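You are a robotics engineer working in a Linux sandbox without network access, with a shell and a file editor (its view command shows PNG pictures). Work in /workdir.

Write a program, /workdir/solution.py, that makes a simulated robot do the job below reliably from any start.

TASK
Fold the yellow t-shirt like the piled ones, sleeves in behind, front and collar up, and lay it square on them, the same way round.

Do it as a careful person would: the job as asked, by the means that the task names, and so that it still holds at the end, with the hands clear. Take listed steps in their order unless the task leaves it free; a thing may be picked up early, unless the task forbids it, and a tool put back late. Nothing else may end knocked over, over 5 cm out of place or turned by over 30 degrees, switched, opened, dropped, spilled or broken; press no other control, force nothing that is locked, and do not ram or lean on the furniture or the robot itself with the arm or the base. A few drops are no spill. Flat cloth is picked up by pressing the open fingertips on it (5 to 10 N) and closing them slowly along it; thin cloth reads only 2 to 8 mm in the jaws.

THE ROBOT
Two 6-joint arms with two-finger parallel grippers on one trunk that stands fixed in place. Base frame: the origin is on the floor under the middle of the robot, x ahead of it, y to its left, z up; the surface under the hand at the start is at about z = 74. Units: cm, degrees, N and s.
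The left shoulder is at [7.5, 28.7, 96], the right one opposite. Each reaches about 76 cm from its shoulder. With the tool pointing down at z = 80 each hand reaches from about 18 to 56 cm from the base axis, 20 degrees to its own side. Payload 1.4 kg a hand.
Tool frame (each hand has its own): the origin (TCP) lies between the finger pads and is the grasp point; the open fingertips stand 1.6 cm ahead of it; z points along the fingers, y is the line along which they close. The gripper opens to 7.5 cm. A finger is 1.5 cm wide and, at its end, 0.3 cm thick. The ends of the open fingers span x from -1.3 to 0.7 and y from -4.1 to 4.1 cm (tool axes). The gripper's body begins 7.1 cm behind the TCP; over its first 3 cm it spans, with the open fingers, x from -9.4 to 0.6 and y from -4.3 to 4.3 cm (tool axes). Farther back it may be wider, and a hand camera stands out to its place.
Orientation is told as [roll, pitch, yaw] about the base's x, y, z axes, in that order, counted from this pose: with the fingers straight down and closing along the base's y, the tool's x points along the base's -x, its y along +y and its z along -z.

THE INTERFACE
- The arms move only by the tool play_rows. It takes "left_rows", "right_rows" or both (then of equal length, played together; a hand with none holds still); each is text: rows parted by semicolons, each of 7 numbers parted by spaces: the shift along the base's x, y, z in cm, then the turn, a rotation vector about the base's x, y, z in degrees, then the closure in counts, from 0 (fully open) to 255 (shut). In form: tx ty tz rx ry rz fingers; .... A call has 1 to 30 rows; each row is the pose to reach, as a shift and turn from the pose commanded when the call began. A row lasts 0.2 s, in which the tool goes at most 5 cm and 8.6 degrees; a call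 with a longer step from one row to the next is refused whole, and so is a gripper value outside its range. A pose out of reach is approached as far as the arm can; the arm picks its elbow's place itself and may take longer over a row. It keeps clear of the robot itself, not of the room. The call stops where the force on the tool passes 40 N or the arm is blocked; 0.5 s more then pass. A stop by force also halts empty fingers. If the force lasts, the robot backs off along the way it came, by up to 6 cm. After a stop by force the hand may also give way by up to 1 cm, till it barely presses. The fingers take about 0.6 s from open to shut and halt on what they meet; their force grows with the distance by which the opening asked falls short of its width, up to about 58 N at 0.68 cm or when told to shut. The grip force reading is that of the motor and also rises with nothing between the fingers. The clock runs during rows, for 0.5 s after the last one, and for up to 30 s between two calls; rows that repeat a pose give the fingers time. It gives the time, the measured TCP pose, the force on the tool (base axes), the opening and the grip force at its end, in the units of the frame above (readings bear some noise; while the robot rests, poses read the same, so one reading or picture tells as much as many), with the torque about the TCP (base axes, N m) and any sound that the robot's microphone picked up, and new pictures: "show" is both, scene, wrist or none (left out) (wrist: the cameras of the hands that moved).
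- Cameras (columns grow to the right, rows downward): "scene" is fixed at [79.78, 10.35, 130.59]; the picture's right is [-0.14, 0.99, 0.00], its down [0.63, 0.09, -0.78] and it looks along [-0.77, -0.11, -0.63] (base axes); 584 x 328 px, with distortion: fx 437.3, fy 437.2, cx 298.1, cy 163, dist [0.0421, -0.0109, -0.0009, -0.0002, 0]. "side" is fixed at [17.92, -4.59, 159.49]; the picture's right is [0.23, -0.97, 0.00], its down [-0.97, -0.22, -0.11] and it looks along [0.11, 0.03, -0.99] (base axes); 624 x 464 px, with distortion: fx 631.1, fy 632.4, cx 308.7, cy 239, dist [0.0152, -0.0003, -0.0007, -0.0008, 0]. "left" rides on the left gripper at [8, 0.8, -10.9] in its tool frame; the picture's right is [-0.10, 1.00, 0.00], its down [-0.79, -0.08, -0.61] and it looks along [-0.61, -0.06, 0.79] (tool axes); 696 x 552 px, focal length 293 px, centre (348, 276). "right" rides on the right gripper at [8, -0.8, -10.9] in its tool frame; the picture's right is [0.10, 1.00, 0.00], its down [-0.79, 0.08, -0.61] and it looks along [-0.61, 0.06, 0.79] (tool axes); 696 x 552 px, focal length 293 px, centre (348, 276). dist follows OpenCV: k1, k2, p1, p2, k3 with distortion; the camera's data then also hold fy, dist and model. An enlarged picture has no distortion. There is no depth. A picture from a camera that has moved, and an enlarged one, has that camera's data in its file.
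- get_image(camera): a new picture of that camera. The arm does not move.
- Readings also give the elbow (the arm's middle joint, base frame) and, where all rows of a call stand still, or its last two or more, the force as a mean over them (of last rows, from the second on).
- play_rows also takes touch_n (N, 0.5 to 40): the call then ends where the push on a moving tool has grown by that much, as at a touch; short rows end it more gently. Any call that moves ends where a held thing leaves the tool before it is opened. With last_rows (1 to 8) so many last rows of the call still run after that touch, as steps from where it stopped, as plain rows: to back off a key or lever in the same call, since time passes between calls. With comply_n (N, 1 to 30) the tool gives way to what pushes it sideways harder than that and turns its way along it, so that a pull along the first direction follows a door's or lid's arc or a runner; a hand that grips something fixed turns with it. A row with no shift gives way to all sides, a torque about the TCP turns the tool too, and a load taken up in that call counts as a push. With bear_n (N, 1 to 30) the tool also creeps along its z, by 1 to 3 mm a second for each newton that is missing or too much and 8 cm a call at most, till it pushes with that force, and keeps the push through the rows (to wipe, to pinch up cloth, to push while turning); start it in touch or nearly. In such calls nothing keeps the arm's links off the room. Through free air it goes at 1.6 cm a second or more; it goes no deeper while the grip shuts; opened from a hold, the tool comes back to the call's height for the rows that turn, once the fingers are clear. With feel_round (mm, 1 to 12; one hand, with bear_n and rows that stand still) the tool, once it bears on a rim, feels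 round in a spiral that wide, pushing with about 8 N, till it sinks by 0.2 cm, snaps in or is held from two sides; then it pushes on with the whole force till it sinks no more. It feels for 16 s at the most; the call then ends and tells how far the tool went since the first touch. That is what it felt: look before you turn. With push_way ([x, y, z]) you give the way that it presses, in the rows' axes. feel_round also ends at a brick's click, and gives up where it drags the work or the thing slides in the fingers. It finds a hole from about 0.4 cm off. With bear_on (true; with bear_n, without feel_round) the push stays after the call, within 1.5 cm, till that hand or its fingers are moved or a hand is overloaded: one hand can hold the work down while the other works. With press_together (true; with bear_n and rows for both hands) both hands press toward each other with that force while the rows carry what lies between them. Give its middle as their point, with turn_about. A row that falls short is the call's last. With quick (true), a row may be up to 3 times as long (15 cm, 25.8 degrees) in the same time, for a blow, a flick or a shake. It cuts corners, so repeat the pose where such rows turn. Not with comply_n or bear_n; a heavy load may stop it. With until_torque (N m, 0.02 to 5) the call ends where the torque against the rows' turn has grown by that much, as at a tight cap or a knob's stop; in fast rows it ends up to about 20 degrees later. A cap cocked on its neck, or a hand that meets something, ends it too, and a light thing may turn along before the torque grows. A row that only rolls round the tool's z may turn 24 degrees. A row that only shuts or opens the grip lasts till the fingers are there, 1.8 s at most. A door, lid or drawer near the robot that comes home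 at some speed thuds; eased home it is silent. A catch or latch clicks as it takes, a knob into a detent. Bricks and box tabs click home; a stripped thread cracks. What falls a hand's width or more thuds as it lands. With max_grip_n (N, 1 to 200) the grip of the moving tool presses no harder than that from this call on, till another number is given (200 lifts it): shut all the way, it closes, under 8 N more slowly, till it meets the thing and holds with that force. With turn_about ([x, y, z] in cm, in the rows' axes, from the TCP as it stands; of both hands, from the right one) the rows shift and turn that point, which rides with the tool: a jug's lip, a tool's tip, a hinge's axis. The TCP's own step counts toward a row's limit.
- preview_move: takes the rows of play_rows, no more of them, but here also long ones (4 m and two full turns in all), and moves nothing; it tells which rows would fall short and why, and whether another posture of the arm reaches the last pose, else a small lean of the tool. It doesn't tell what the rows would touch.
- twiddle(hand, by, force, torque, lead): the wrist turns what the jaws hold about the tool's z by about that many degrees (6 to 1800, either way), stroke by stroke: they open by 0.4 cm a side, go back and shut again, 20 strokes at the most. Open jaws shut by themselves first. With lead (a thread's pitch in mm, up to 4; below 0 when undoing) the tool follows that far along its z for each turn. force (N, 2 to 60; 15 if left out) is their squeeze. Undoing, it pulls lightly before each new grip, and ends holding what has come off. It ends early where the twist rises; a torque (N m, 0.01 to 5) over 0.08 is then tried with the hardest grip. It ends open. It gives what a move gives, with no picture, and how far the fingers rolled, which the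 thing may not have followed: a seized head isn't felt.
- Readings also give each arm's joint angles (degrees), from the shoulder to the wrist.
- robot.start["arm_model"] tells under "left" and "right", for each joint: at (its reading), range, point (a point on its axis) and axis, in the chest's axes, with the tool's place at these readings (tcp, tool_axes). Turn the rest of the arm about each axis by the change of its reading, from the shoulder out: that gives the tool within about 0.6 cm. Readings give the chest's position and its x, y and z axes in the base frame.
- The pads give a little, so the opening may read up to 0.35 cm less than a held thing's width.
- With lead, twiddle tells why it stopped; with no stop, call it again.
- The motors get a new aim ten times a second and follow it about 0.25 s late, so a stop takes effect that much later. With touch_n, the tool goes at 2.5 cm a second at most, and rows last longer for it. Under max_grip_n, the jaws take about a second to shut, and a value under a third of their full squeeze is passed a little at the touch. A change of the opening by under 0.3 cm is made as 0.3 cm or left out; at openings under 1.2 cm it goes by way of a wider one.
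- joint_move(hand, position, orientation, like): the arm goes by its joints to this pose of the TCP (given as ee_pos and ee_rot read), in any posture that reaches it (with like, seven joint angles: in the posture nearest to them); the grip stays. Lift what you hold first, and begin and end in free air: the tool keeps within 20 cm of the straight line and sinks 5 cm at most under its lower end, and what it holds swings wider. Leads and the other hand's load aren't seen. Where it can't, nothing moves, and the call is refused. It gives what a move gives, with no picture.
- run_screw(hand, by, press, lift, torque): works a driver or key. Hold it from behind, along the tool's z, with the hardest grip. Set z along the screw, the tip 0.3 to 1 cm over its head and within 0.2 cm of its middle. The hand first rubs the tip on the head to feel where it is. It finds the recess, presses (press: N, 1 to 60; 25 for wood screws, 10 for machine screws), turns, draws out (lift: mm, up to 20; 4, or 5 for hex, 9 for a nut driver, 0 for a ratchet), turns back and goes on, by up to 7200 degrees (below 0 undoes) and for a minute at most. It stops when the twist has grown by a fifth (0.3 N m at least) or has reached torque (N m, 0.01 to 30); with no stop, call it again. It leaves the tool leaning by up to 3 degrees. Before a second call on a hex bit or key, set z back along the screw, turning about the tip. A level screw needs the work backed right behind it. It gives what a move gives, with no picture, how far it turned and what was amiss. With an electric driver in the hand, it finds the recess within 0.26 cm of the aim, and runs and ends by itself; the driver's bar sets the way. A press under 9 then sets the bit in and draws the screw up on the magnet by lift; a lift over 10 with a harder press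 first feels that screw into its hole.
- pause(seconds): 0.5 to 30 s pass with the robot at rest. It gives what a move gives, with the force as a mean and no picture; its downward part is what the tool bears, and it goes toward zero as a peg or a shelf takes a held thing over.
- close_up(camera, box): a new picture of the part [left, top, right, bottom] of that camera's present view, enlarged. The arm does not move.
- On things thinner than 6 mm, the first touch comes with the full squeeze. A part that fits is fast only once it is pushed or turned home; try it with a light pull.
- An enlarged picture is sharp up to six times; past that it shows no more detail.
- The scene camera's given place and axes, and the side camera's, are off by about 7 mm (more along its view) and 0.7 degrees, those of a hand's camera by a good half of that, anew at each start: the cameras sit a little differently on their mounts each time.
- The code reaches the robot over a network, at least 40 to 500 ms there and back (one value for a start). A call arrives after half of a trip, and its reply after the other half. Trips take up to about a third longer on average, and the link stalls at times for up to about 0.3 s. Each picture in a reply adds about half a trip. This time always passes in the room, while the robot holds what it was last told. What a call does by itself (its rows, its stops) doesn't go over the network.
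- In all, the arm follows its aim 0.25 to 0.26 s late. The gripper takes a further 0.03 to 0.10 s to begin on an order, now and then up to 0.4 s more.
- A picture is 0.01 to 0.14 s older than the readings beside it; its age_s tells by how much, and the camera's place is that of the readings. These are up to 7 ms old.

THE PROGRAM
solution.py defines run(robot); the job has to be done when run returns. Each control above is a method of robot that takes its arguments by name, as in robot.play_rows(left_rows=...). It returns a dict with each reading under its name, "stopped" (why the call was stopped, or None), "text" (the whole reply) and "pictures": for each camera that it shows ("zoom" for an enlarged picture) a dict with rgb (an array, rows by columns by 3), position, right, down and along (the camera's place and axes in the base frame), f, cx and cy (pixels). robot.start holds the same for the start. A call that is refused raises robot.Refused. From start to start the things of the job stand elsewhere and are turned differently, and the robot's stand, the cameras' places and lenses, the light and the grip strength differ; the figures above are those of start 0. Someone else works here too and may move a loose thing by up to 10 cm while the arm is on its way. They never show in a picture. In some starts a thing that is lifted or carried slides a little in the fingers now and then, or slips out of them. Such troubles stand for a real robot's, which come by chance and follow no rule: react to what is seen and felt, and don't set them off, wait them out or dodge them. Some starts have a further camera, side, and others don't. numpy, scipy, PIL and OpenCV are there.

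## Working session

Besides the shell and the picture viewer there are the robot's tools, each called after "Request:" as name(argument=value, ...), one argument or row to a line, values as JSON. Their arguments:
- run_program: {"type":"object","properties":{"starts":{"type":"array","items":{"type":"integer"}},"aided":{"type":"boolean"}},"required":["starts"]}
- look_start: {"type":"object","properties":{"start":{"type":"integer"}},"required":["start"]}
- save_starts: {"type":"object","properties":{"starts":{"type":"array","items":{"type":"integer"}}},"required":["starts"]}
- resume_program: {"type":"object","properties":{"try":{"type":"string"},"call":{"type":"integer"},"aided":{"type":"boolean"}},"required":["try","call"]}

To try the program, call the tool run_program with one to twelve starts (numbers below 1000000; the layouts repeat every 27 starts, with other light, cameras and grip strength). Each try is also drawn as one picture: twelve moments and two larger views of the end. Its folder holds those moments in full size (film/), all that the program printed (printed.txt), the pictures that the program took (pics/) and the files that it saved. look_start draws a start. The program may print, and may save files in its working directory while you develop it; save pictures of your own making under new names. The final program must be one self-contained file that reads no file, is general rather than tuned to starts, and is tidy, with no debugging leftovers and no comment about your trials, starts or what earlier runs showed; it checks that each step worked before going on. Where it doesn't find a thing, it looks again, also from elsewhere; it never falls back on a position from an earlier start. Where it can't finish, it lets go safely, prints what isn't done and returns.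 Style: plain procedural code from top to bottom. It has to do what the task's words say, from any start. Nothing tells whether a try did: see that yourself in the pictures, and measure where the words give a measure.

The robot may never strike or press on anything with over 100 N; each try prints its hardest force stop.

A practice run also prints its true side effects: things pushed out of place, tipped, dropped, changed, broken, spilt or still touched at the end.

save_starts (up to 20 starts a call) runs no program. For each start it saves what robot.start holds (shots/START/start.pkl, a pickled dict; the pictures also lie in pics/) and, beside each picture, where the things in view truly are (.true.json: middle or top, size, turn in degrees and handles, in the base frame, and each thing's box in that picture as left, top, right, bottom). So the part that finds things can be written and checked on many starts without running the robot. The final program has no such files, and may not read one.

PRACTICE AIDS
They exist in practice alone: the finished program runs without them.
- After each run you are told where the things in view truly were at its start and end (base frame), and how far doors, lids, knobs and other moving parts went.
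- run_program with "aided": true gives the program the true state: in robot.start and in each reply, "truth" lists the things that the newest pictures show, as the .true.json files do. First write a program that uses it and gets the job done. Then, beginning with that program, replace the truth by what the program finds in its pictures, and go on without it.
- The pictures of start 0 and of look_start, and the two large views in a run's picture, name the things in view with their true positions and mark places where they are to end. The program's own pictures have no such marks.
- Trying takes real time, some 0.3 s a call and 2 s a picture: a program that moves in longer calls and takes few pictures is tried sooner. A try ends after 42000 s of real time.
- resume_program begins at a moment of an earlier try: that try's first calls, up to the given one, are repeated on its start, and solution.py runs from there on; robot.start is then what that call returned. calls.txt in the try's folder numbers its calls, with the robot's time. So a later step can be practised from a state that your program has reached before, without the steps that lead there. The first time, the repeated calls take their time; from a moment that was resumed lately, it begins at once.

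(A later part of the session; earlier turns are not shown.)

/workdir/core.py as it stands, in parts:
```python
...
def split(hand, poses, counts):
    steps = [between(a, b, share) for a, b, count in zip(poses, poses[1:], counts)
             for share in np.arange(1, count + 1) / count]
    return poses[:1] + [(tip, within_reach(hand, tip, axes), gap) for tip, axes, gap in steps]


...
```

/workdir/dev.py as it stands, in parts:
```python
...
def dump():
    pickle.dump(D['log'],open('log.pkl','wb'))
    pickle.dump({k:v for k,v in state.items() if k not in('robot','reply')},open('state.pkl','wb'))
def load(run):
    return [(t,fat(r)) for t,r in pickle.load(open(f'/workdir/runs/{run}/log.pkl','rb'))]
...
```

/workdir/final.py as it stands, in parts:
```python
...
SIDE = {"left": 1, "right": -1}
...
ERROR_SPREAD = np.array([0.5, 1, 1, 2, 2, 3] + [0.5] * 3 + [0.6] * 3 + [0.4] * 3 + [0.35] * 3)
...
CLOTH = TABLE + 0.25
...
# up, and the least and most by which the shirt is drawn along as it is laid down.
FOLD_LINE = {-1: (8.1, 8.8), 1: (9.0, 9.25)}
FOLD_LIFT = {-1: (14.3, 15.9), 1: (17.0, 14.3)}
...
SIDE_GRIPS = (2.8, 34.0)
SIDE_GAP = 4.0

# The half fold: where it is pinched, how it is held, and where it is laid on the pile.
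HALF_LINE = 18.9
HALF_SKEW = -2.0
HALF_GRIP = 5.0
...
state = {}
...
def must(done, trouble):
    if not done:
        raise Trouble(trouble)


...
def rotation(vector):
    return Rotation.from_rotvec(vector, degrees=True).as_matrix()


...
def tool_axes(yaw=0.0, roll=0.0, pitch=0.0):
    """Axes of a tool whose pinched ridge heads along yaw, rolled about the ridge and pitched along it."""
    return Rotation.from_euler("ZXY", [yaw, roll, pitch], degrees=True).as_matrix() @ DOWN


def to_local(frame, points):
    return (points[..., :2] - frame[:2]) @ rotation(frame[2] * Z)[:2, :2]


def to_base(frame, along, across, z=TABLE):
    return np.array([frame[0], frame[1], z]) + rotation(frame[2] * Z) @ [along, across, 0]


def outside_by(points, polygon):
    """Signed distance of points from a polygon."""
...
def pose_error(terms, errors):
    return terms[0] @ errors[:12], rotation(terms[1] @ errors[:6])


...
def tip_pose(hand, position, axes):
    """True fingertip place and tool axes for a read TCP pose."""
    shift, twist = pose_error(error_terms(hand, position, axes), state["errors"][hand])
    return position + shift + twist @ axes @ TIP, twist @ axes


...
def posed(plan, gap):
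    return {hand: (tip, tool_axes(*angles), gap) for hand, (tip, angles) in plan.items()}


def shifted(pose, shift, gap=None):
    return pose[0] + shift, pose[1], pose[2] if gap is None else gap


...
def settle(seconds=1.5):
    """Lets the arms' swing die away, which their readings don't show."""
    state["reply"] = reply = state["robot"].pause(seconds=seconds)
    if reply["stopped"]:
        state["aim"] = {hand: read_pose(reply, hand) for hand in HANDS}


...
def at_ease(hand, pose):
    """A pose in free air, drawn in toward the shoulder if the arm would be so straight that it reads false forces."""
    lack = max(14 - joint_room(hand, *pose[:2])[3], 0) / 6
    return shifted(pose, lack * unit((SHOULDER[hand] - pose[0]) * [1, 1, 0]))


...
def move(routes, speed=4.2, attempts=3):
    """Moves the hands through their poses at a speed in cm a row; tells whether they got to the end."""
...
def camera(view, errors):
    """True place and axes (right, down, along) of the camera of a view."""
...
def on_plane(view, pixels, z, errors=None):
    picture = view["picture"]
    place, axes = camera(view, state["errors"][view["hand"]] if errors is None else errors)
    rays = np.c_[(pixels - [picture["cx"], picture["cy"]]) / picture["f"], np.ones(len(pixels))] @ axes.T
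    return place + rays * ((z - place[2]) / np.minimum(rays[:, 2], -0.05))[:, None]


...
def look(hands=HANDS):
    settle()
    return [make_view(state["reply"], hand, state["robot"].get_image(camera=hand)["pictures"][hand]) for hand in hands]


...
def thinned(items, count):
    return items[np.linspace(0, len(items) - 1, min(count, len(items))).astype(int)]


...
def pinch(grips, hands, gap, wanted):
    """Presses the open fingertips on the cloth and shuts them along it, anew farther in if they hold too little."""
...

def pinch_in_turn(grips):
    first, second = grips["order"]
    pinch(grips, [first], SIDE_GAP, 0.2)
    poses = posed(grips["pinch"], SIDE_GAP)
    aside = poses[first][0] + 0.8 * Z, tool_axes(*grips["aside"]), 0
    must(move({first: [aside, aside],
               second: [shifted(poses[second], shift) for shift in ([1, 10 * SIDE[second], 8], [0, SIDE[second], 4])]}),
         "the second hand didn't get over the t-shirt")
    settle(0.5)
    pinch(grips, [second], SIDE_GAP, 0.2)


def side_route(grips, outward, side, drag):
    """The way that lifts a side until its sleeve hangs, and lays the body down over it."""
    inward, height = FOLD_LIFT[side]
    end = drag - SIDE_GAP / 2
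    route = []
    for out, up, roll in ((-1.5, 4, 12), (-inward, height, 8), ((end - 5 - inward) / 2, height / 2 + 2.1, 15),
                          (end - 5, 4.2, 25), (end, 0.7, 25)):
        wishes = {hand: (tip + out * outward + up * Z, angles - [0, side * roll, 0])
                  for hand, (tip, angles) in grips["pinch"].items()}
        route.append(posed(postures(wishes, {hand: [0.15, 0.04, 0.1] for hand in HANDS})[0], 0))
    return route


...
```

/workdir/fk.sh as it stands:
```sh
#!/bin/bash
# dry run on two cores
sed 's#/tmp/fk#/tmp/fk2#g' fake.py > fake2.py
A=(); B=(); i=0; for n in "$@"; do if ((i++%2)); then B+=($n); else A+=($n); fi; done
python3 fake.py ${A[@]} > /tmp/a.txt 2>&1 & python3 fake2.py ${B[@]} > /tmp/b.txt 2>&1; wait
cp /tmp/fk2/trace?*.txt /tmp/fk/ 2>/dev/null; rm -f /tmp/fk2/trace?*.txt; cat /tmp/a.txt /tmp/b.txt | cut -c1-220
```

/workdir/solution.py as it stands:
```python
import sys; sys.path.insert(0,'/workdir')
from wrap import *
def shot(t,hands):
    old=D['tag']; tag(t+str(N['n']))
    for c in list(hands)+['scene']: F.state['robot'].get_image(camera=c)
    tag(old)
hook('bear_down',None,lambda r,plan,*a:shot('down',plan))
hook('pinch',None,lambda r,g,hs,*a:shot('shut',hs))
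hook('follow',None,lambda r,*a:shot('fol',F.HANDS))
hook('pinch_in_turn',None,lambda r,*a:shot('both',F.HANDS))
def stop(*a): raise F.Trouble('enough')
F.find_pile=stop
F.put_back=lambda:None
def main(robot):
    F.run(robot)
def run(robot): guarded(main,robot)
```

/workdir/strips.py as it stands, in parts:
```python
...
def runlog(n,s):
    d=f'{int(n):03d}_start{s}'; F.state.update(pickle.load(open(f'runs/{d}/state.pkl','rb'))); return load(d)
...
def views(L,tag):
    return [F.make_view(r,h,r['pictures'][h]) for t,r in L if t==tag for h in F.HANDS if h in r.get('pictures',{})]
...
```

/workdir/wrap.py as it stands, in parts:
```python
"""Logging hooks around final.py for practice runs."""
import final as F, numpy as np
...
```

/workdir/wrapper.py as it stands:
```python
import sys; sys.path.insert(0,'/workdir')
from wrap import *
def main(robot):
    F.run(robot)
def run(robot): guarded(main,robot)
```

View /workdir/v.png

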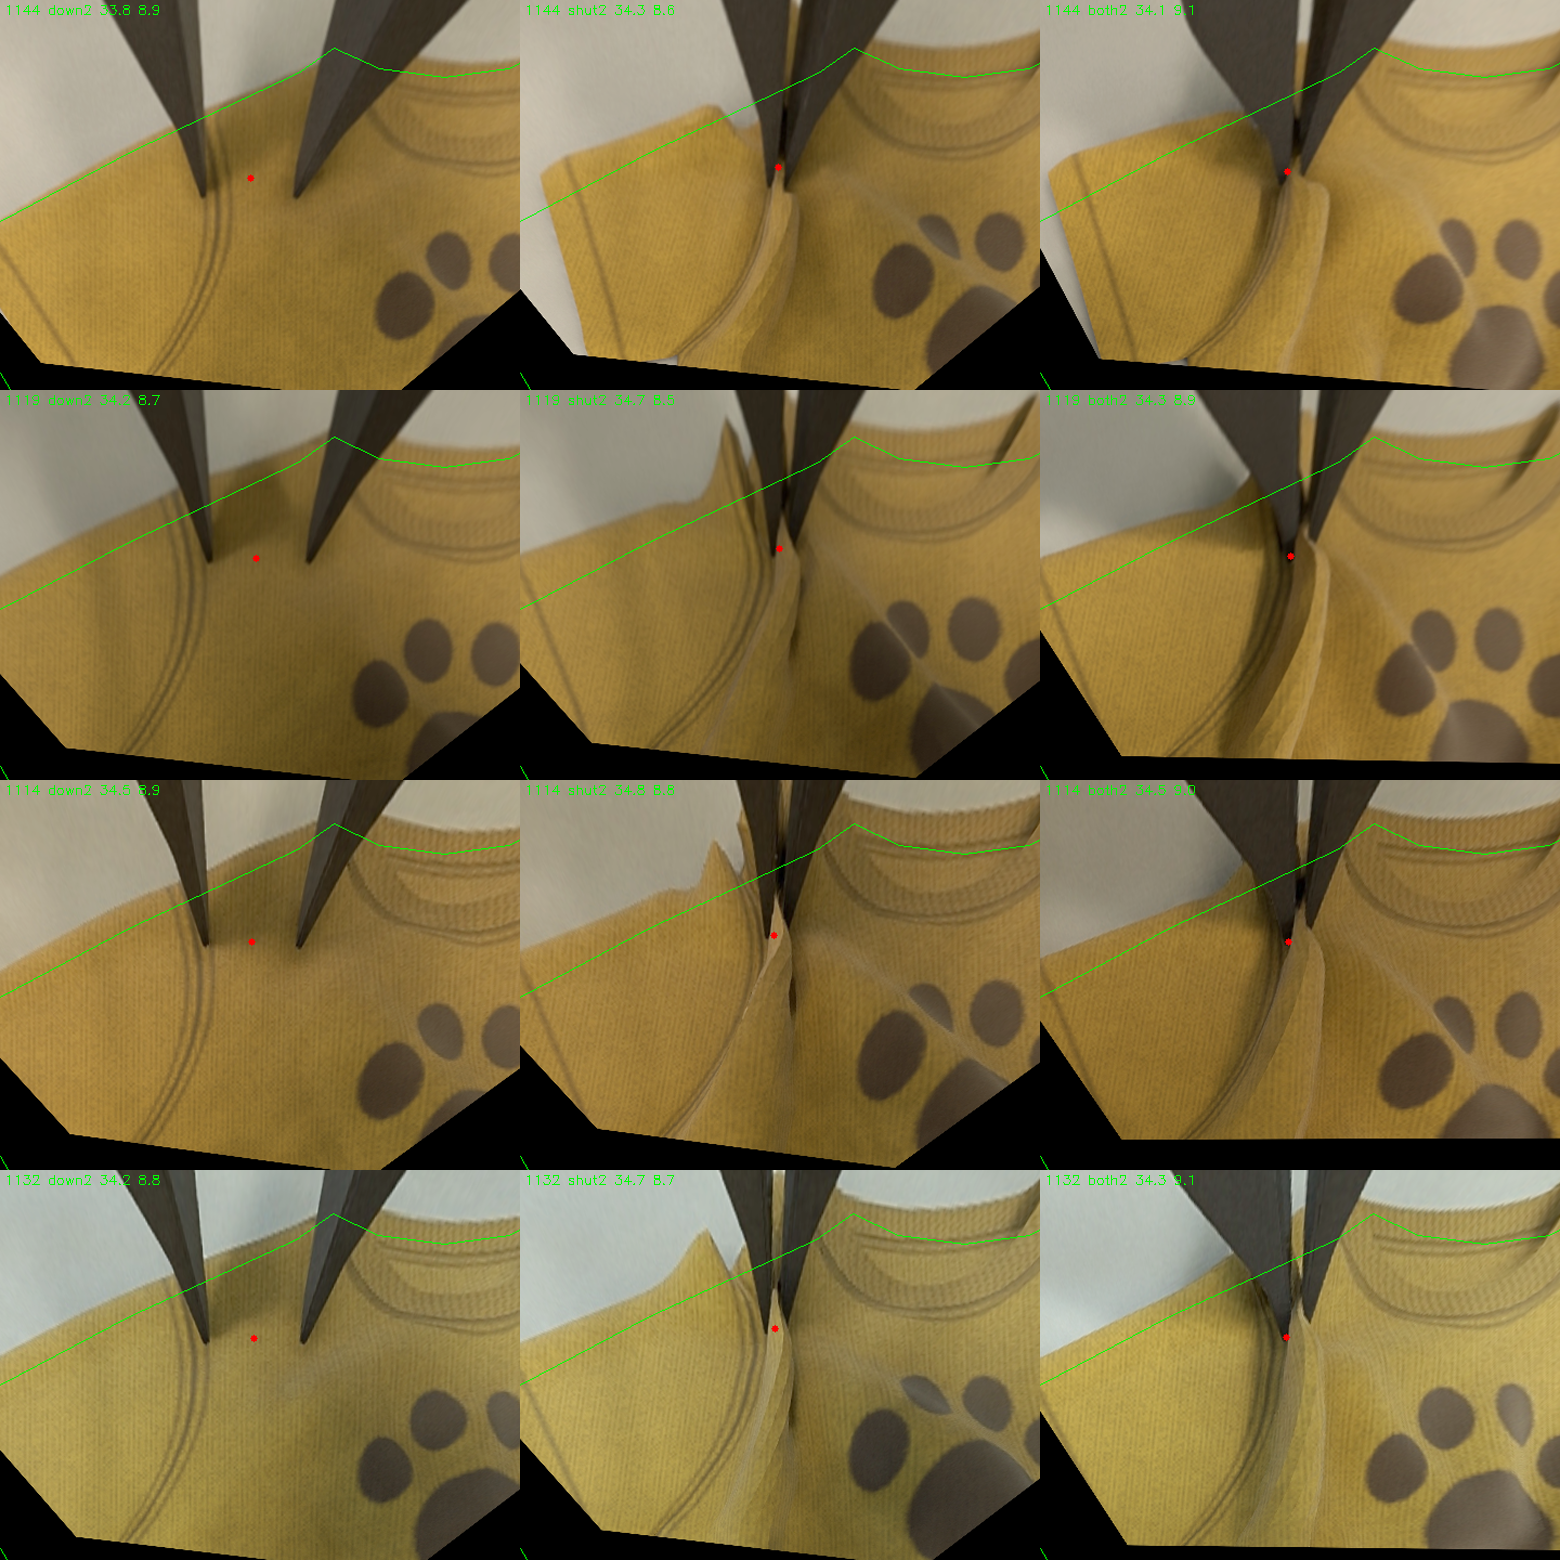

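```bash
cd /workdir; cat > hov2.py <<'E'
import sys,re,glob
from strips import *
from scipy.optimize import least_squares
np.set_printoptions(precision=1,suppress=True,linewidth=220,formatter={'float':lambda x:f'{x:5.1f}'})
def offset(v,f,side,at,rad=16):
    P=F.state['outline']
    e=F.to_local(f,F.on_plane(v,v['shirt'][1],F.CLOTH))
    e=e[(side*e[:,1]>-2)&(np.linalg.norm(e-at,axis=1)<rad)]
    if len(e)<50: return np.r_[np.nan,np.nan,np.nan,len(e)]
    # even spacing on the cloth
    e=e[np.unique(np.round(e/0.3),axis=0,return_index=True)[1]]
    def m(g):
        q=(e-at)@F.rotation(g[2]*F.Z)[:2,:2]*(1+g[3]/100)+at-g[:2]
        return np.r_[F.outside_by(q,P),0.3*g[:2],0.3*g[2],0.2*g[3]]
    r=least_squares(m,np.zeros(4),loss='soft_l1',f_scale=0.2)
    return np.r_[r.x[0],side*r.x[1],r.x[2:],np.percentile(abs(r.fun),80)*10]
def frames(T):
    ls=re.findall(r'located \[(.*?)\] \[(.*?)\]',T); fs=[np.array(x[0].split(),float) for x in ls]
    return fs[-3] if len(fs)>2 else np.array(re.findall(r'frame \[(.*?)\]',T)[0].split(),float),fs[-2]
if __name__=='__main__':
  R=pickle.load(open('edg.pkl','rb'))
  for r in sorted(R,key=lambda r:r['s']%27):
    n,s=r['run'],r['s']
    L=runlog(n,s); out=[]
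    for tag,f,side in (('hover1',r['f0'],-1),('hover2',r['f1'],1)):
        v=views(L,tag)[-1]; tip=F.tip_pose(v['hand'],v['position'],v['axes'])[0]; far=F.to_local(f,tip)[0]>19
        out.append(offset(v,f,side,np.array([34,side*8.5])) if far else np.full(5,np.nan))
    r['off']=out
    print(f"{n}:{s%27:2d}",*out,'sum',np.array([-out[0][1]-out[1][1]]),'W2',r['a2'].sum(0)[2:],'fin',r['b'].sum(0)[[0,3]])
  pickle.dump(R,open('edg.pkl','wb'))
E
python3 hov2.py; python3 - <<'E'
from hov2 import *
for s in (1144,1119,1114,1132):
    L=runlog(33,s); f=frames(open(f'runs/033_start{s}/trace.txt').read())
    for k,side,h in((1,-1,'right'),(2,1,'left')):
        print(s,k,*[offset([v for v in views(L,t+str(k)) if v['hand']==h][0],f[k-1],side,np.array([34,side*8.5])) for t in('hover','down')])
E
```

```text
28: 0 [  0.6   0.1   0.4  -1.6   1.3] [  0.1   0.2  -1.7  -3.8   1.5] sum [ -0.3] W2 [ 15.5] fin [ 15.8  18.2]
32: 1 [  0.4  -0.1   0.7  -0.8   1.2] [  0.3   0.7  -1.5   0.4   1.2] sum [ -0.6] W2 [ 14.1] fin [ 14.6  17.6]
28: 2 [  2.0  -1.0   0.6  -4.8   1.2] [  0.5   0.7  -0.9  -2.4   1.5] sum [  0.3] W2 [ 15.2] fin [ 15.5  17.4]
32: 2 [  0.5  -0.6   0.5  -0.9   1.3] [  0.0   1.0  -1.8   0.2   1.5] sum [ -0.4] W2 [ 15.5] fin [ 15.7  18.9]
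28: 3 [  0.9   0.4   0.4  -2.8   1.2] [ -0.0   0.7  -1.7   0.2   1.5] sum [ -1.1] W2 [ 15.3] fin [ 14.7  17.3]
32: 3 [  0.5   0.5   0.6  -1.7   1.3] [  0.1   0.5  -1.1   0.0   1.1] sum [ -0.9] W2 [ 16.1] fin [ 14.9  17.5]
30: 4 [  nan   nan   nan   nan   nan] [  0.1   0.1  -2.5  -0.3   1.5] sum [  nan] W2 [ 15.0] fin [ 15.9  17.9]
31: 4 [  nan   nan   nan   nan   nan] [ -0.1   0.4  -2.2  -0.9   1.6] sum [  nan] W2 [ 15.9] fin [ 16.4  17.1]
30: 6 [  0.4   0.3   0.5  -1.6   1.3] [  0.4   0.3  -1.4  -2.4   1.3] sum [ -0.6] W2 [ 14.9] fin [ 15.1  17.8]
31: 6 [  0.4   0.6   0.6  -1.5   1.3] [  0.4   0.3  -2.3  -0.3   1.0] sum [ -0.9] W2 [ 13.7] fin [ 15.7  15.4]
32: 6 [  0.5   0.6   0.7  -1.8   1.3] [  0.0   0.2  -1.4  -0.6   1.2] sum [ -0.7] W2 [ 14.7] fin [ 14.4  16.3]
32: 7 [  0.3   0.3   1.0  -2.9   1.3] [  0.6  -0.4  -1.4  -3.2   1.2] sum [  0.2] W2 [ 15.1] fin [ 15.6  19.0]
28: 8 [  0.3   0.1   0.7  -2.5   1.3] [  1.1  -0.2  -0.9  -2.5   1.3] sum [  0.1] W2 [ 11.8] fin [ 14.9  17.0]
30: 8 [  0.0   0.2   0.6  -1.4   1.3] [  0.9  -0.2  -1.4  -2.6   1.3] sum [ -0.0] W2 [ 12.5] fin [ 15.4  19.1]
31: 8 [  0.1  -0.1   0.8  -2.3   1.2] [  0.6  -0.2  -1.1  -3.2   1.3] sum [  0.3] W2 [ 15.7] fin [ 15.4  17.1]
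28: 9 [  0.6   0.0   0.6  -0.4   1.3] [  0.3   0.7  -1.6   0.7   1.2] sum [ -0.7] W2 [ 14.4] fin [ 13.7  15.4]
30:10 [  0.3  -0.1   0.3  -2.2   1.2] [  1.4  -1.1  -1.3  -1.7   1.4] sum [  1.2] W2 [ 16.7] fin [ 16.9  19.8]
31:10 [  0.1  -0.0   0.1  -0.9   1.1] [ -1.1  -0.3  -2.5   8.0   1.1] sum [  0.4] W2 [ 16.5] fin [ 16.8  22.0]
32:10 [  0.4   0.1   0.6  -2.0   1.3] [  0.5  -0.6  -1.0  -1.9   1.3] sum [  0.5] W2 [ 17.1] fin [ 17.1  20.1]
32:10 [  0.4  -0.1   0.6  -2.8   1.3] [  0.2  -0.6  -0.6  -0.9   1.2] sum [  0.8] W2 [ 17.0] fin [ 17.1  20.5]
32:10 [  0.4  -0.0   0.7  -2.7   1.1] [  0.3  -0.5  -0.3  -1.2   1.2] sum [  0.6] W2 [ 16.9] fin [ 16.6  19.6]
30:11 [  0.6   0.3   0.6  -2.2   1.4] [  0.2   0.9  -1.3   0.5   1.6] sum [ -1.3] W2 [ 14.6] fin [ 14.3  16.4]
31:11 [  0.7   0.3   0.6  -3.7   1.3] [ -0.3   0.6  -2.1  -0.2   1.3] sum [ -0.9] W2 [ 15.2] fin [ 15.2  16.7]
32:12 [  0.5  -0.0   0.2  -2.3   1.1] [  0.2   0.1  -1.6  -2.7   1.5] sum [ -0.1] W2 [ 14.0] fin [ 15.0  17.4]
28:13 [  0.5   0.4   0.4  -0.5   1.3] [  0.4   0.4  -2.0   0.7   1.3] sum [ -0.8] W2 [ 14.5] fin [ 14.8  15.5]
30:13 [  0.5   0.0   0.4  -1.8   1.3] [ -5.7   3.4  -0.0 -99.3   0.1] sum [ -3.4] W2 [ 14.4] fin [ 14.5  16.8]
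31:13 [  0.4   0.0   0.2  -1.9   1.3] [  0.7   0.7   0.2  -0.7   1.7] sum [ -0.8] W2 [ 14.7] fin [ 15.8  17.0]
30:14 [  0.9   0.1   0.7  -4.1   1.3] [  0.2   1.0  -1.1  -0.3   1.7] sum [ -1.1] W2 [ 12.3] fin [ 14.4  17.4]
31:15 [  0.2   0.1   0.7  -1.8   1.3] [  nan   nan   nan   nan   nan] sum [  nan] W2 [ 14.2] fin [ 14.8  16.2]
28:16 [  nan   nan   nan   nan   nan] [  0.5   0.5  -1.1  -2.9   1.4] sum [  nan] W2 [ 14.9] fin [ 15.0  15.9]
31:16 [  nan   nan   nan   nan   nan] [  0.5   0.5  -0.9  -0.9   1.3] sum [  nan] W2 [ 14.5] fin [ 14.8  15.3]
30:17 [  0.6  -0.2   0.2  -2.6   1.3] [  0.6   0.4  -2.2  -4.2   1.2] sum [ -0.2] W2 [ 14.2] fin [ 14.5  16.4]
28:18 [  0.5  -0.4   0.1  -2.7   1.3] [  0.4   0.1  -1.6  -2.4   1.5] sum [  0.3] W2 [ 15.1] fin [ 15.4  19.0]
28:19 [  nan   nan   nan   nan   nan] [  0.2   0.5  -1.2   0.2   1.6] sum [  nan] W2 [ 15.7] fin [ 16.4  18.1]
30:19 [  nan   nan   nan   nan   nan] [  0.1   0.4  -1.5  -0.4   1.9] sum [  nan] W2 [ 15.7] fin [ 17.0  19.2]
31:19 [  nan   nan   nan   nan   nan] [  0.3   0.3  -1.5  -0.3   1.4] sum [  nan] W2 [ 15.4] fin [ 15.7  17.2]
32:19 [  nan   nan   nan   nan   nan] [  0.3   0.6  -1.3   0.7   1.6] sum [  nan] W2 [ 12.7] fin [ 16.3  18.6]
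28:20 [  nan   nan   nan   nan   nan] [  0.1   0.5  -0.6  -1.0   1.2] sum [  nan] W2 [ 14.7] fin [ 16.1  15.8]
30:20 [  nan   nan   nan   nan   nan] [ -0.2   0.6  -0.8  -0.1   1.4] sum [  nan] W2 [ 15.7] fin [ 17.4  16.6]
31:20 [  nan   nan   nan   nan   nan] [  0.4   0.4  -0.5  -2.0   1.3] sum [  nan] W2 [ 15.1] fin [ 15.2  16.2]
32:20 [  nan   nan   nan   nan   nan] [  0.2   0.8  -0.5  -0.4   1.2] sum [  nan] W2 [ 15.4] fin [ 17.0  17.2]
30:21 [  nan   nan   nan   nan   nan] [  0.4  -0.1  -2.6  -0.8   1.6] sum [  nan] W2 [ 16.2] fin [ 15.8  18.1]
31:21 [  nan   nan   nan   nan   nan] [  0.2  -0.4  -4.1  -1.9   1.6] sum [  nan] W2 [ 14.7] fin [ 15.7  17.3]
30:23 [  nan   nan   nan   nan   nan] [ -5.9   3.4  -0.0 -99.7   0.1] sum [  nan] W2 [ 14.1] fin [ 13.9  17.8]
28:24 [  nan   nan   nan   nan   nan] [ -0.0   0.4  -0.7  -1.0   1.5] sum [  nan] W2 [ 15.4] fin [ 15.6  17.8]
31:24 [  0.3   0.1   0.2  -0.8   1.3] [  0.3   0.1  -1.5  -0.3   1.3] sum [ -0.2] W2 [ 15.6] fin [ 14.9  17.8]
32:25 [  0.1   0.3   0.4  -1.2   1.2] [  0.6  -0.5  -1.4  -2.0   1.4] sum [  0.2] W2 [ 15.6] fin [ 15.7  19.3]
28:26 [  0.5  -0.0   0.9  -3.0   1.3] [  0.5   0.1  -1.4  -3.8   1.4] sum [ -0.1] W2 [ 14.6] fin [ 14.5  18.4]
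1144 1 [  0.3  -0.1   0.8  -3.0   1.2] [ -5.8   3.4   0.0 -99.3   0.2]
1144 2 [  0.1  -0.6  -0.8  -0.6   1.2] [  0.7  -1.1  -0.2   2.4   1.3]
1119 1 [  0.4  -0.0   0.2  -2.4   1.2] [  0.5  -0.5   0.8  -0.2   1.0]
1119 2 [  0.2   0.2  -1.6  -2.7   1.6] [ -5.7   3.4  -0.0 -98.8   0.2]
1114 1 [  0.3   0.1   0.9  -2.9   1.3] [  0.6   0.1   2.6 -14.0   1.4]
1114 2 [  0.6  -0.4  -1.6  -3.3   1.3] [ -5.8   3.4  -0.0 -98.4   0.2]
1132 1 [  0.1   0.2   0.3  -1.2   1.2] [ -5.9   3.4   0.0 -98.9   0.2]
1132 2 [  0.6  -0.2  -1.3  -2.3   1.5] [  1.0  -0.5  -2.0   0.2   1.3]
```

```bash
cd /workdir; cat > hov3.py <<'E'
import sys,re,glob
from strips import *
from scipy.optimize import least_squares
np.set_printoptions(precision=2,suppress=True,linewidth=220)
import os
R=pickle.load(open('edg.pkl','rb'))
if not os.path.exists('hovv.pkl'):
    V=[]
    for r in R:
        L=runlog(r['run'],r['s']); vs=[views(L,t)[-1] for t in('hover1','hover2')]
        for v in vs: v['picture']={k:x for k,x in v['picture'].items() if k!='rgb'}; v.pop('light')
        V.append((vs,F.state['errors'],F.state['outline']))
    pickle.dump(V,open('hovv.pkl','wb'))
V=pickle.load(open('hovv.pkl','rb'))
def pick(v,f,side,at,rad,inner=-2):
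    px=v['shirt'][1]; e=F.to_local(f,F.on_plane(v,px,F.CLOTH))
    k=(side*e[:,1]>inner)&(np.linalg.norm(e-at,axis=1)<rad); px,e=px[k],e[k]
    i=np.unique(np.round(e/0.3),axis=0,return_index=True)[1]
    return px[i],e[i]
def shift(v,f,side,at,rad=16,inner=-2):
    px,e=pick(v,f,side,at,rad,inner)
    r=least_squares(lambda g:np.r_[F.outside_by(e-g,F.state['outline']),.3*g],np.zeros(2),loss='soft_l1',f_scale=0.2)
    return r.x*[1,side]
def sim(v,f,side,at,rad=16,inner=-2,ps=0.2,pr=.3):
    px,e=pick(v,f,side,at,rad,inner)
    def m(g):
        q=(e-at)@F.rotation(g[2]*F.Z)[:2,:2]*(1+g[3]/100)+at-g[:2]
        d=F.outside_by(q,F.state['outline'])/.2
        return np.r_[d/(1+d*d)**.25*.2,0.3*g[:2],pr*g[2],ps*g[3]]
    return least_squares(m,np.zeros(4)).x[:2]*[1,side]
def pnp(v,f,side,at,rad=16,inner=-2,w=1):
    px,e=pick(v,f,side,at,rad,inner); h=v['hand']; E0=F.state['errors'][h]
    sp=np.r_[F.ERROR_SPREAD[:6]*.5,[0]*3,[.5]*3,[0]*6]
    def m(g):
        d=F.outside_by(F.to_local(f,F.on_plane(v,px,F.CLOTH,E0+g*sp)),F.state['outline'])/.2
        return np.r_[w*.5*d/(1+d*d)**.25,g]
    g=least_squares(m,np.zeros(18)).x
    t=[ (lambda s,tw:v['position']+s+tw@v['axes']@F.TIP)(*F.pose_error(v['terms'],E)) for E in(E0,E0+g*sp)]
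    return (F.to_local(f,t[0])-F.to_local(f,t[1]))*[1,side]
def evalm(fn,**k):
    X=[];y=[];extra=[]
    for r,(vs,E,O) in zip(R,V):
        F.state['errors'],F.state['outline']=E,O
        if (r['run'],r['s'])==('31',1090): continue
        o=[]
        for v,f,side in zip(vs,(r['f0'],r['f1']),(-1,1)):
            far=F.to_local(f,F.tip_pose(v['hand'],v['position'],v['axes'])[0])[0]>19
            o.append(fn(v,f,side,np.array([34,side*8.5]),**k) if far else np.full(2,np.nan))
        G=r['G']; a=max(('1l','1r'),key=lambda k:G[k][0]); b=max(('2l','2r'),key=lambda k:G[k][0])
        X.append(np.r_[o[0],o[1],G[a][4],G[b][4],G[b][1]-G[a][1]]); y.append([r['b'].sum(0)[3],r['b'].sum(0)[2]])
    return np.array(X),np.array(y)
def reg(X,y):
    k=~np.isnan(X).any(1)&~np.isnan(y); A=np.c_[X[k]-X[k].mean(0),np.ones(k.sum())]; c=np.linalg.lstsq(A,y[k],rcond=None)[0]
    s=np.sqrt(((A@c-y[k])**2).sum()/(k.sum()-A.shape[1]))
    return f'n={k.sum()} c={c} se={s*np.sqrt(np.diag(np.linalg.inv(A.T@A)))[:-1]} sd {y[k].std():.2f}->{s:.2f}'
if __name__=='__main__':
  for name,fn,k in (('shift',shift,{}),('shift12',shift,dict(rad=10)),('sim',sim,{}),('sim20',sim,dict(rad=22)),('pnp',pnp,{}),('pnp22',pnp,dict(rad=22))):
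    X,y=evalm(fn,**k); y=y[:,0]
    print(name,'mean',np.nanmean(X[:,:4],0),'sd',np.nanstd(X[:,:4],0))
    print('   ',reg(X[:,[1]]+X[:,[3]],y)); print('   ',reg(X[:,[1,3]],y)); print('   ',reg(np.c_[X[:,1]+X[:,3],X[:,4]+X[:,5]],y));print('   ',reg(np.c_[X[:,1]+X[:,3],X[:,0]+X[:,2]],y)); print('   L',reg(X[:,[3,6]],y))
E
time python3 hov3.py
```

```text
shift mean [0.54 0.33 0.36 0.55] sd [0.35 0.3  0.32 0.48]
    n=30 c=[-1.72 17.74] se=[0.31] sd 1.37->0.97
    n=30 c=[-1.75 -1.72 17.74] se=[0.61 0.33] sd 1.37->0.99
    n=30 c=[-1.63 -0.01 17.74] se=[0.35 0.02] sd 1.37->0.98
    n=30 c=[-1.8  -0.54 17.74] se=[0.31 0.43] sd 1.37->0.96
   L n=46 c=[-1.47 -0.35 17.57] se=[0.33 0.29] sd 1.29->1.09
shift12 mean [0.61 0.12 0.35 0.54] sd [0.39 0.33 0.37 0.55]
    n=30 c=[-1.31 17.74] se=[0.25] sd 1.37->1.01
    n=30 c=[-1.08 -1.37 17.74] se=[0.56 0.29] sd 1.37->1.03
    n=30 c=[-1.25 -0.01 17.74] se=[0.3  0.02] sd 1.37->1.03
    n=30 c=[-1.65 -0.98 17.74] se=[0.27 0.4 ] sd 1.37->0.93
   L n=46 c=[-1.19 -0.14 17.57] se=[0.31 0.31] sd 1.29->1.13
sim mean [0.5  0.12 0.33 0.29] sd [0.34 0.3  0.31 0.46]
    n=30 c=[-1.74 17.74] se=[0.3] sd 1.37->0.95
    n=30 c=[-1.63 -1.77 17.74] se=[0.59 0.34] sd 1.37->0.97
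    n=30 c=[-1.69 -0.01 17.74] se=[0.34 0.02] sd 1.37->0.96
    n=30 c=[-1.9  -0.8  17.74] se=[0.3  0.43] sd 1.37->0.91
   L n=46 c=[-1.59 -0.25 17.57] se=[0.35 0.29] sd 1.29->1.08
sim20 mean [0.5  0.12 0.32 0.31] sd [0.34 0.3  0.31 0.47]
    n=30 c=[-1.74 17.74] se=[0.28] sd 1.37->0.92
    n=30 c=[-1.72 -1.75 17.74] se=[0.57 0.32] sd 1.37->0.94
    n=30 c=[-1.69 -0.01 17.74] se=[0.32 0.02] sd 1.37->0.94
    n=30 c=[-1.89 -0.71 17.74] se=[0.29 0.42] sd 1.37->0.89
   L n=46 c=[-1.55 -0.27 17.57] se=[0.34 0.29] sd 1.29->1.07
pnp mean [0.18 0.06 0.14 0.16] sd [0.24 0.25 0.24 0.37]
    n=30 c=[-2.17 17.74] se=[0.37] sd 1.37->0.95
    n=30 c=[-2.01 -2.22 17.74] se=[0.71 0.42] sd 1.37->0.97
    n=30 c=[-2.09 -0.01 17.74] se=[0.43 0.02] sd 1.37->0.97
    n=30 c=[-2.16 -0.89 17.74] se=[0.36 0.53] sd 1.37->0.92
   L n=46 c=[-1.94 -0.29 17.57] se=[0.43 0.29] sd 1.29->1.08
pnp22 mean [0.17 0.06 0.12 0.17] sd [0.24 0.25 0.24 0.38]
    n=30 c=[-2.16 17.74] se=[0.36] sd 1.37->0.94
    n=30 c=[-2.07 -2.19 17.74] se=[0.7  0.41] sd 1.37->0.96
    n=30 c=[-2.09 -0.01 17.74] se=[0.42 0.02] sd 1.37->0.96
    n=30 c=[-2.18 -0.76 17.74] se=[0.36 0.54] sd 1.37->0.93
   L n=46 c=[-1.89 -0.3  17.57] se=[0.42 0.29] sd 1.29->1.08
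real	0m31.279s
user	0m31.261s
sys	0m0.230s
```

```bash
cd /workdir; python3 - <<'E'
from hov3 import *
X=[]
for r,(vs,E,O) in zip(R,V):
    F.state['errors'],F.state['outline']=E,O
    for v,f,side in zip(vs,(r['f0'],r['f1']),(-1,1)):
        if F.to_local(f,F.tip_pose(v['hand'],v['position'],v['axes'])[0])[0]<19:
            at=np.array([2.8,side*8.5]); o=shift(v,f,side,at); n=len(pick(v,f,side,at,16)[0])
            print(r['run'],r['s']%27,side,o,n,r['a1'][1],r['a2'].sum(0)); X.append(np.r_[o,r['a1'][1][0]])
X=np.array(X); print(reg(X[:,[1]],X[:,2]))
def shift2(v,f,side,at,rad=16):
    e=F.to_local(f,F.on_plane(v,v['shirt'][1],F.CLOTH)); e=e[(side*e[:,1]>-2)&(np.linalg.norm(e-at,axis=1)<rad)]
    r=least_squares(lambda g:np.r_[F.outside_by(F.thinned(e,120)-g,F.state['outline']),.5*g],np.zeros(2),loss='soft_l1',f_scale=0.2)
    return r.x*[1,side]
for rad in (16,20,30):
    X,y=evalm(shift2,rad=rad); y=y[:,0]
    print('mean',np.nanmean(X[:,:4],0),'sd',np.nanstd(X[:,:4],0),np.nanmin(X[:,:4],0),np.nanmax(X[:,:4],0))
    print('   ',reg(X[:,[1]]+X[:,[3]],y)); print('   ',reg(np.c_[X[:,1]+X[:,3],X[:,0]+X[:,2]],y)); print('   L',reg(X[:,[3,6]],y))
E
```

```text
28 16 -1 [ 0.   -0.02] 57 [7.46 7.93 7.39] [14.66 14.92 14.88]
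28 19 -1 [-0.07 -0.4 ] 82 [7.99 8.25 4.74] [14.66 15.43 15.73]
28 20 -1 [ 0.05 -0.19] 88 [7.39 7.72 6.83] [15.18 14.68 14.72]
28 24 -1 [ 0.13 -0.23] 125 [7.52 7.55 7.14] [14.2  14.3  15.35]
30 4 -1 [ 0.06 -0.32] 97 [7.68 7.92 6.39] [15.79 14.26 14.99]
30 19 -1 [-0.07 -0.38] 79 [8.01 8.23 4.72] [15.08 15.27 15.75]
30 20 -1 [-0.03 -0.32] 95 [7.56 7.8  4.89] [16.05 15.93 15.67]
30 21 -1 [-0.09 -0.3 ] 109 [7.32 7.71 6.41] [14.68 15.56 16.2 ]
30 23 -1 [-0.   -0.28] 110 [7.   7.02 6.22] [13.73 13.75 14.11]
31 21 -1 [-0.08 -0.33] 104 [6.81 6.89 4.92] [14.14 15.4  14.75]
31 4 -1 [ 0.16 -0.32] 117 [7.87 8.04 7.26] [15.46 15.67 15.94]
31 15 1 [-0.1  0. ] 50 [6.31 6.74 7.19] [15.82 14.55 14.17]
31 16 -1 [ 0.08 -0.14] 43 [7.39 7.81 7.02] [14.01 14.54 14.53]
31 19 -1 [-0.13 -0.51] 94 [8.22 8.08 4.69] [14.25 13.9  15.42]
31 20 -1 [ 0.   -0.24] 93 [7.41 7.87 6.2 ] [14.95 14.9  15.05]
32 19 -1 [-0.15 -0.42] 96 [7.92 8.1  4.48] [14.51 15.35 12.71]
32 20 -1 [ 0.05 -0.08] 74 [7.41 7.85 5.3 ] [14.61 16.14 15.39]
n=17 c=[-2.25  7.49] se=[0.65] sd 0.46->0.36
mean [0.52 0.37 0.38 0.57] sd [0.34 0.3  0.32 0.48] [ 0.02 -0.42 -0.25 -0.83] [2.   0.9  1.44 1.4 ]
    n=30 c=[-1.66 17.74] se=[0.31] sd 1.37->0.99
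    n=30 c=[-1.72 -0.5  17.74] se=[0.31 0.46] sd 1.37->0.99
   L n=46 c=[-1.47 -0.36 17.57] se=[0.33 0.29] sd 1.29->1.09
mean [0.51 0.39 0.39 0.55] sd [0.34 0.32 0.31 0.46] [ 0.02 -0.42 -0.2  -0.83] [2.   0.91 1.44 1.26]
    n=30 c=[-1.8  17.74] se=[0.3] sd 1.37->0.94
    n=30 c=[-1.85 -0.44 17.74] se=[0.31 0.44] sd 1.37->0.94
   L n=46 c=[-1.61 -0.35 17.57] se=[0.34 0.29] sd 1.29->1.07
mean [0.51 0.39 0.39 0.55] sd [0.34 0.32 0.31 0.46] [ 0.02 -0.42 -0.2  -0.83] [2.   0.91 1.44 1.26]
    n=30 c=[-1.8  17.74] se=[0.3] sd 1.37->0.94
    n=30 c=[-1.85 -0.44 17.74] se=[0.31 0.44] sd 1.37->0.94
   L n=46 c=[-1.61 -0.35 17.57] se=[0.34 0.29] sd 1.29->1.07
```

```bash
cd /workdir; cp final.py final_v11.py; python3 - <<'E'
s=open('final.py').read()
old=s[s.index('def pinch_in_turn(grips):'):s.index('def side_route(')]
new='''def stray(frame, side, hand, grip):
    """How far to the left of where the arm expects it the cloth round a grip lies, judged by the hand's camera."""
    view, = look([hand])
    edge = to_local(frame, on_plane(view, view["shirt"][1], CLOTH))
    edge = thinned(edge[(side * edge[:, 1] > -2) & (np.linalg.norm(edge - grip, axis=1) < 20)], 120)
    if len(edge) < 120:
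        return 0.0
    fit = least_squares(lambda shift: np.r_[outside_by(edge - shift, state["outline"]), 0.5 * shift], np.zeros(2),
                        loss="soft_l1", f_scale=0.2)
    return np.clip(STRAY_GROWTH * (fit.x[1] - side * OUTLINE_SWELL), -1.8, 1.8)


def pinch_side(grips, frame, side, hand):
    """Pinches one end of a fold line; at the shoulder, where the arm is stretched, after aiming anew."""
    tip, angles = grips["pinch"][hand]
    grip = to_local(frame, tip)
    if grip[0] > HALF_LINE:
        grips["pinch"][hand] = to_base(frame, grip[0], grip[1] + stray(frame, side, hand, grip), CLOTH), angles
    pinch(grips, [hand], SIDE_GAP, 0.2)


def pinch_in_turn(grips, frame, side):
    first, second = grips["order"]
    pinch_side(grips, frame, side, first)
    poses = posed(grips["pinch"], SIDE_GAP)
    aside = poses[first][0] + 0.8 * Z, tool_axes(*grips["aside"]), 0
    over = [at_ease(second, shifted(poses[second], [0, SIDE[second] * out, up])) for out, up in ((10, 9), (1, 6))]
    must(move({first: [aside, aside], second: over}), "the second hand didn't get over the t-shirt")
    settle(0.5)
    pinch_side(grips, frame, side, second)


'''
s=s.replace(old,new)
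s=s.replace("        pinch_in_turn(grips)\n","        pinch_in_turn(grips, frame, side)\n")
s=s.replace("FOLD_LINE = {-1: (8.1, 8.8)","FOLD_LINE = {-1: (8.25, 8.8)")
s=s.replace("""SIDE_GAP = 4.0
""","""SIDE_GAP = 4.0
# From close above, an outline shows this much too far out; an arm's error grows by this factor as it bears down.
OUTLINE_SWELL = 0.4
STRAY_GROWTH = 1.5
""")
open('final.py','w').write(s)
E
echo "hook('stray',lambda *a:tag(f\"stray{N['n']}\"),lambda r,f,s,h,g:say('stray',h,s,round(float(r*s),2)))" >> wrap.py; cp wrapper.py solution.py; grep -n "view\|look" fake.py | head; time ./fk.sh $(seq 0 26) 2>&1 | tail -40; grep -h "^stray" /tmp/fk/trace{10,21,15}.txt
```

```text
68:    final.slide=sl; final.inspect=lambda p:(final.park_left(),final.pile_views(p))
0 room 6 time 97 {}
2 room 6 time 112 {}
4 room 6 time 125 {}
6 room 6 time 125 {}
8 room 6 time 155 {}
10 room 6 time 138 {'draw:room': 0.1}
12 room 6 time 127 {}
14 room 6 time 128 {'pinch1:arm': 3.2}
16 room 6 time 126 {}
18 room 6 time 97 {}
20 room 5 time 113 {}
22 room 6 time 97 {}
24 room 6 time 126 {}
26 room 5 time 128 {}
1 room 6 time 97 {}
3 room 6 time 125 {}
5 room 5 time 113 {}
7 room 6 time 126 {}
9 room 6 time 125 {}
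11 room 6 time 128 {}
13 room 6 time 111 {}
15 room 5 time 127 {}
17 room 6 time 126 {}
19 room 6 time 126 {}
21 room 6 time 131 {}
23 room 6 time 97 {'pinch1:arm': 2.9}
25 room 5 time 129 {}
stray right -1 -0.0
stray left 1 0.0
stray left -1 -0.0
stray left 1 0.0
stray right -1 -0.0
stray right 1 0.0
real	1m34.187s
user	3m2.961s
sys	0m1.109s
```

```bash
cd /workdir; sed -n 1,75p fake.py | cut -c1-200; grep -A3 "pinch1" /tmp/fk/trace23.txt | grep "tip\|#" | head -30; grep "^grips" /tmp/fk/trace23.txt /tmp/fk/trace14.txt
```

```text
"""Kinematic stand-in: checks that the program's code runs and its rows are legal."""
import pickle,sys,os,numpy as np,json
from scipy.spatial.transform import Rotation as Ro
import core,vis
from core import *
import final
class Fake:
    class Refused(Exception): pass
    def __init__(s,n):
        s.start=pickle.load(open(f'/workdir/shots/{n}/start.pkl','rb')); s.r=dict(s.start); s.n=n
        th={}
        for c in ('left','right','scene','side'):
            try:
                for t in json.load(open(f'/workdir/shots/{n}/pics/000_{c}.true.json'))['things']: th[t['name']]=t
            except FileNotFoundError: pass
        s.start['truth']=s.r['truth']=list(th.values()); s.p={h:read_pose(s.start,h) for h in HANDS}; s.worst=99; s.shape=final.SHIRT; s.bad={}
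        from tmpl import frame
        o,u,v=frame([t for t in th.values() if 'yellow' in t['name']][0]); s.frame=np.r_[o,np.degrees(np.arctan2(u[1],u[0]))]
        B=[t for t in th.values() if 'blue' in t['name']][0]; s.pile=np.r_[B['centre'][:2],B['yaw']+90]
        s.mount={h:(s.p[h][1].T@(s.start['pictures'][h]['position']-s.p[h][0]),s.p[h][1].T@vis.axes(s.start['pictures'][h])) for h in HANDS}
    def play_rows(s,**k):
        tr={h:[(s.p[h][0]+s.p[h][1]@TIP,s.p[h][1])] for h in HANDS}
        for h in HANDS:
            if h+'_rows' not in k: continue
            R=np.array([[float(x) for x in r.split()] for r in k[h+'_rows'].split(';')]); assert len(R)<=30
            p0,A0=s.p[h]; p,A=p0,A0
            for r in R:
                q,B=p0+r[:3],Ro.from_rotvec(r[3:6],degrees=True).as_matrix()@A0
                assert np.linalg.norm(q-p)<=5 and angle_between(A,B)<=8.6 and 0<=r[6]<=255,(h,np.linalg.norm(q-p),angle_between(A,B))
                p,A=q,B; tr[h].append((p+A@TIP,A)); m=linkage(h,p,A)[2].min()
                if m<1: import dev; t=dev.D['tag']+':j'+h[0]+str(linkage(h,p,A)[2].argmin()); s.bad[t]=round(min(s.bad.get(t,9),m))
                s.worst=min(s.worst,m)
            s.p[h]=p,A; s.r[h+'_ee_pos']=list(p); s.r[h+'_ee_rot']=list(Ro.from_matrix(A@DOWN).as_euler('xyz',degrees=True))
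            s.r[h+"_finger_gap"]=max(.5,7.5*(1-R[-1,6]/255))
        for i in range(len(R)):
            B=[balls(h,*tr[h][min(i,len(tr[h])-1)]) for h in HANDS]; c=arm_clearance(*B).min(); d=min(room_clearance(b).min() for b in B)
            import dev; t=dev.D['tag']
            if c<3.5: s.bad[t+':arm']=round(min(s.bad.get(t+':arm',9),c),1)
            if d<.3: s.bad[t+':room']=round(min(s.bad.get(t+':room',9),d),1)
        s.r['time']+=.2*len(R)+.5
        return {**s.r,'stopped':None,'pictures':{},'text':''}
    def pause(s,seconds): return {**s.r,'stopped':None,'pictures':{}}
    def get_image(s,camera):
        c=dict(s.start['pictures'][camera])
        if camera in HANDS:
            p,A=s.p[camera]; c['position']=p+A@s.mount[camera][0]; c['right'],c['down'],c['along']=(A@s.mount[camera][1]).T
            im=np.full((552,696,3),190,np.uint8)
            for f,poly,z,col in ((s.frame,s.shape,CLOTH,(180,140,30)),(s.pile,final.PILE,77.3,(70,120,150))):
                uv,d=vis.proj(c,np.array([to_base(f,a,b,z) for a,b in poly]))
                if d.min()>1: cv2.fillPoly(im,[uv.round().astype(np.int32)],col)
            c['rgb']=im
        return {'pictures':{camera:c}}
if __name__=='__main__':
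    os.makedirs('/tmp/fk',exist_ok=True); os.chdir('/tmp/fk')
    import solution,dev
    solution.claim=lambda _:n
    def cal(v,f): final.state['outline']=final.SHIRT; return R.frame
    final.calibrate=cal; real=final.locate
    def loc(frame,*shapes):
        R.frame=frame; R.shape=final.folded_outline(shapes[0]); real(frame,*shapes); return [(frame,e,0.) for e in shapes]
    rs=final.slide
    def sl(a,b,side): rs(a,b,side); R.pile=b.copy()
    rd=final.draw
    def dr(t,sh):
        rd(t,sh)
        if len(t)==1: R.pile=R.pile+sh
    final.draw=dr
    final.slide=sl; final.inspect=lambda p:(final.park_left(),final.pile_views(p))
    final.locate=loc; final.still_there=lambda *a:True
    for n in map(int,sys.argv[1:]):
        R=Fake(n)
        open('trace.txt','w'); solution.run(R); print(n,'room',round(R.worst),'time',round(R.r['time']),{k:float(v) for k,v in R.bad.items()}); os.rename('trace.txt',f'trace{n}.txt')
#1198 [pinch1] play_rows n=5 t=10.1 real=2
    r tip=[26.87 -1.31 74.65] rot=[-0.   7.5  4.6] F=[-1.1, -0.6, -1.2] gap=4.0 g=0.1
#1199 [pinch1] play_rows n=4 t=11.4 real=2
    r tip=[26.87 -1.31 74.65] rot=[-0.   7.5  4.6] F=[-1.1, -0.6, -1.2] gap=4.0 g=0.1
#1200 [pinch1] play_rows n=1 t=12.1 real=2
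    r tip=[26.87 -1.31 74.65] rot=[-0.   7.5  4.6] F=[-1.1, -0.6, -1.2] gap=0.5 g=0.1
#1201 [pinch1] play_rows n=7 t=14.0 real=2
    l tip=[56.8   2.21 80.25] rot=[ -0.  -29.3   3. ] F=[-0.7, 1.3, -0.4] gap=4.0 g=0.2
    r tip=[26.87 -1.31 75.55] rot=[21.1  6.7  7.1] F=[-1.1, -0.6, -1.2] gap=0.5 g=0.1
#1202 [pinch1] pause n=0 t=14.0 real=2
    l tip=[56.8   2.21 80.25] rot=[ -0.  -29.3   3. ] F=[-0.7, 1.3, -0.4] gap=4.0 g=0.2
    r tip=[26.87 -1.31 75.55] rot=[21.1  6.7  7.1] F=[-1.1, -0.6, -1.2] gap=0.5 g=0.1
#1203 [stray1] pause n=0 t=14.0 real=2
#1205 [pinch1] play_rows n=5 t=15.5 real=2
    l tip=[58.03  0.54 74.65] rot=[ -0.  -29.3   3. ] F=[-0.7, 1.3, -0.4] gap=4.0 g=0.2
#1206 [pinch1] play_rows n=4 t=16.8 real=2
    l tip=[58.03  0.54 74.65] rot=[ -0.  -29.3   3. ] F=[-0.7, 1.3, -0.4] gap=4.0 g=0.2
#1207 [pinch1] play_rows n=1 t=17.5 real=2
    l tip=[58.03  0.54 74.65] rot=[ -0.  -29.3   3. ] F=[-0.7, 1.3, -0.4] gap=0.5 g=0.2
#1208 [way1_1] play_rows n=5 t=19.0 real=2
/tmp/fk/trace23.txt:grips ('right', 'left') {'right': array([5., 0., 8.]), 'left': array([  3.,  -0., -29.])} [ 4.57 20.99  7.18] 1.4290974167744708
/tmp/fk/trace23.txt:grips ('left', 'right') {'left': array([  4.,  -0., -21.]), 'right': array([4., 0., 7.])} [  4.62 -24.8   -9.26] 1.3399303783277292
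/tmp/fk/trace23.txt:grips ('right', 'left') {'left': array([-88.,   0., -41.]), 'right': array([-88.,   0.,  26.])} None None
/tmp/fk/trace14.txt:grips ('right', 'left') {'right': array([15.,  0.,  9.]), 'left': array([ 12.,  -0., -32.])} [15.   21.61  6.9 ] 1.5534361074388914
/tmp/fk/trace14.txt:grips ('left', 'right') {'left': array([14., -0., -9.]), 'right': array([14.,  0., 12.])} [ 14.19 -24.28   5.16] 1.6357179982821364
/tmp/fk/trace14.txt:grips ('right', 'left') {'left': array([-78.,  -0., -41.]), 'right': array([-78.,   0.,  26.])} None None
```

```bash
cd /workdir; sed -i 's/for out, up in ((10, 9), (1, 6))\]/for out, up in ((10, 9), (2, 6))]/' final.py; ./fk.sh 14 23 4 21 15 24
```

```text
14 room 6 time 128 {}
4 room 6 time 125 {}
15 room 5 time 127 {}
23 room 6 time 97 {}
21 room 6 time 131 {}
24 room 6 time 125 {}
```

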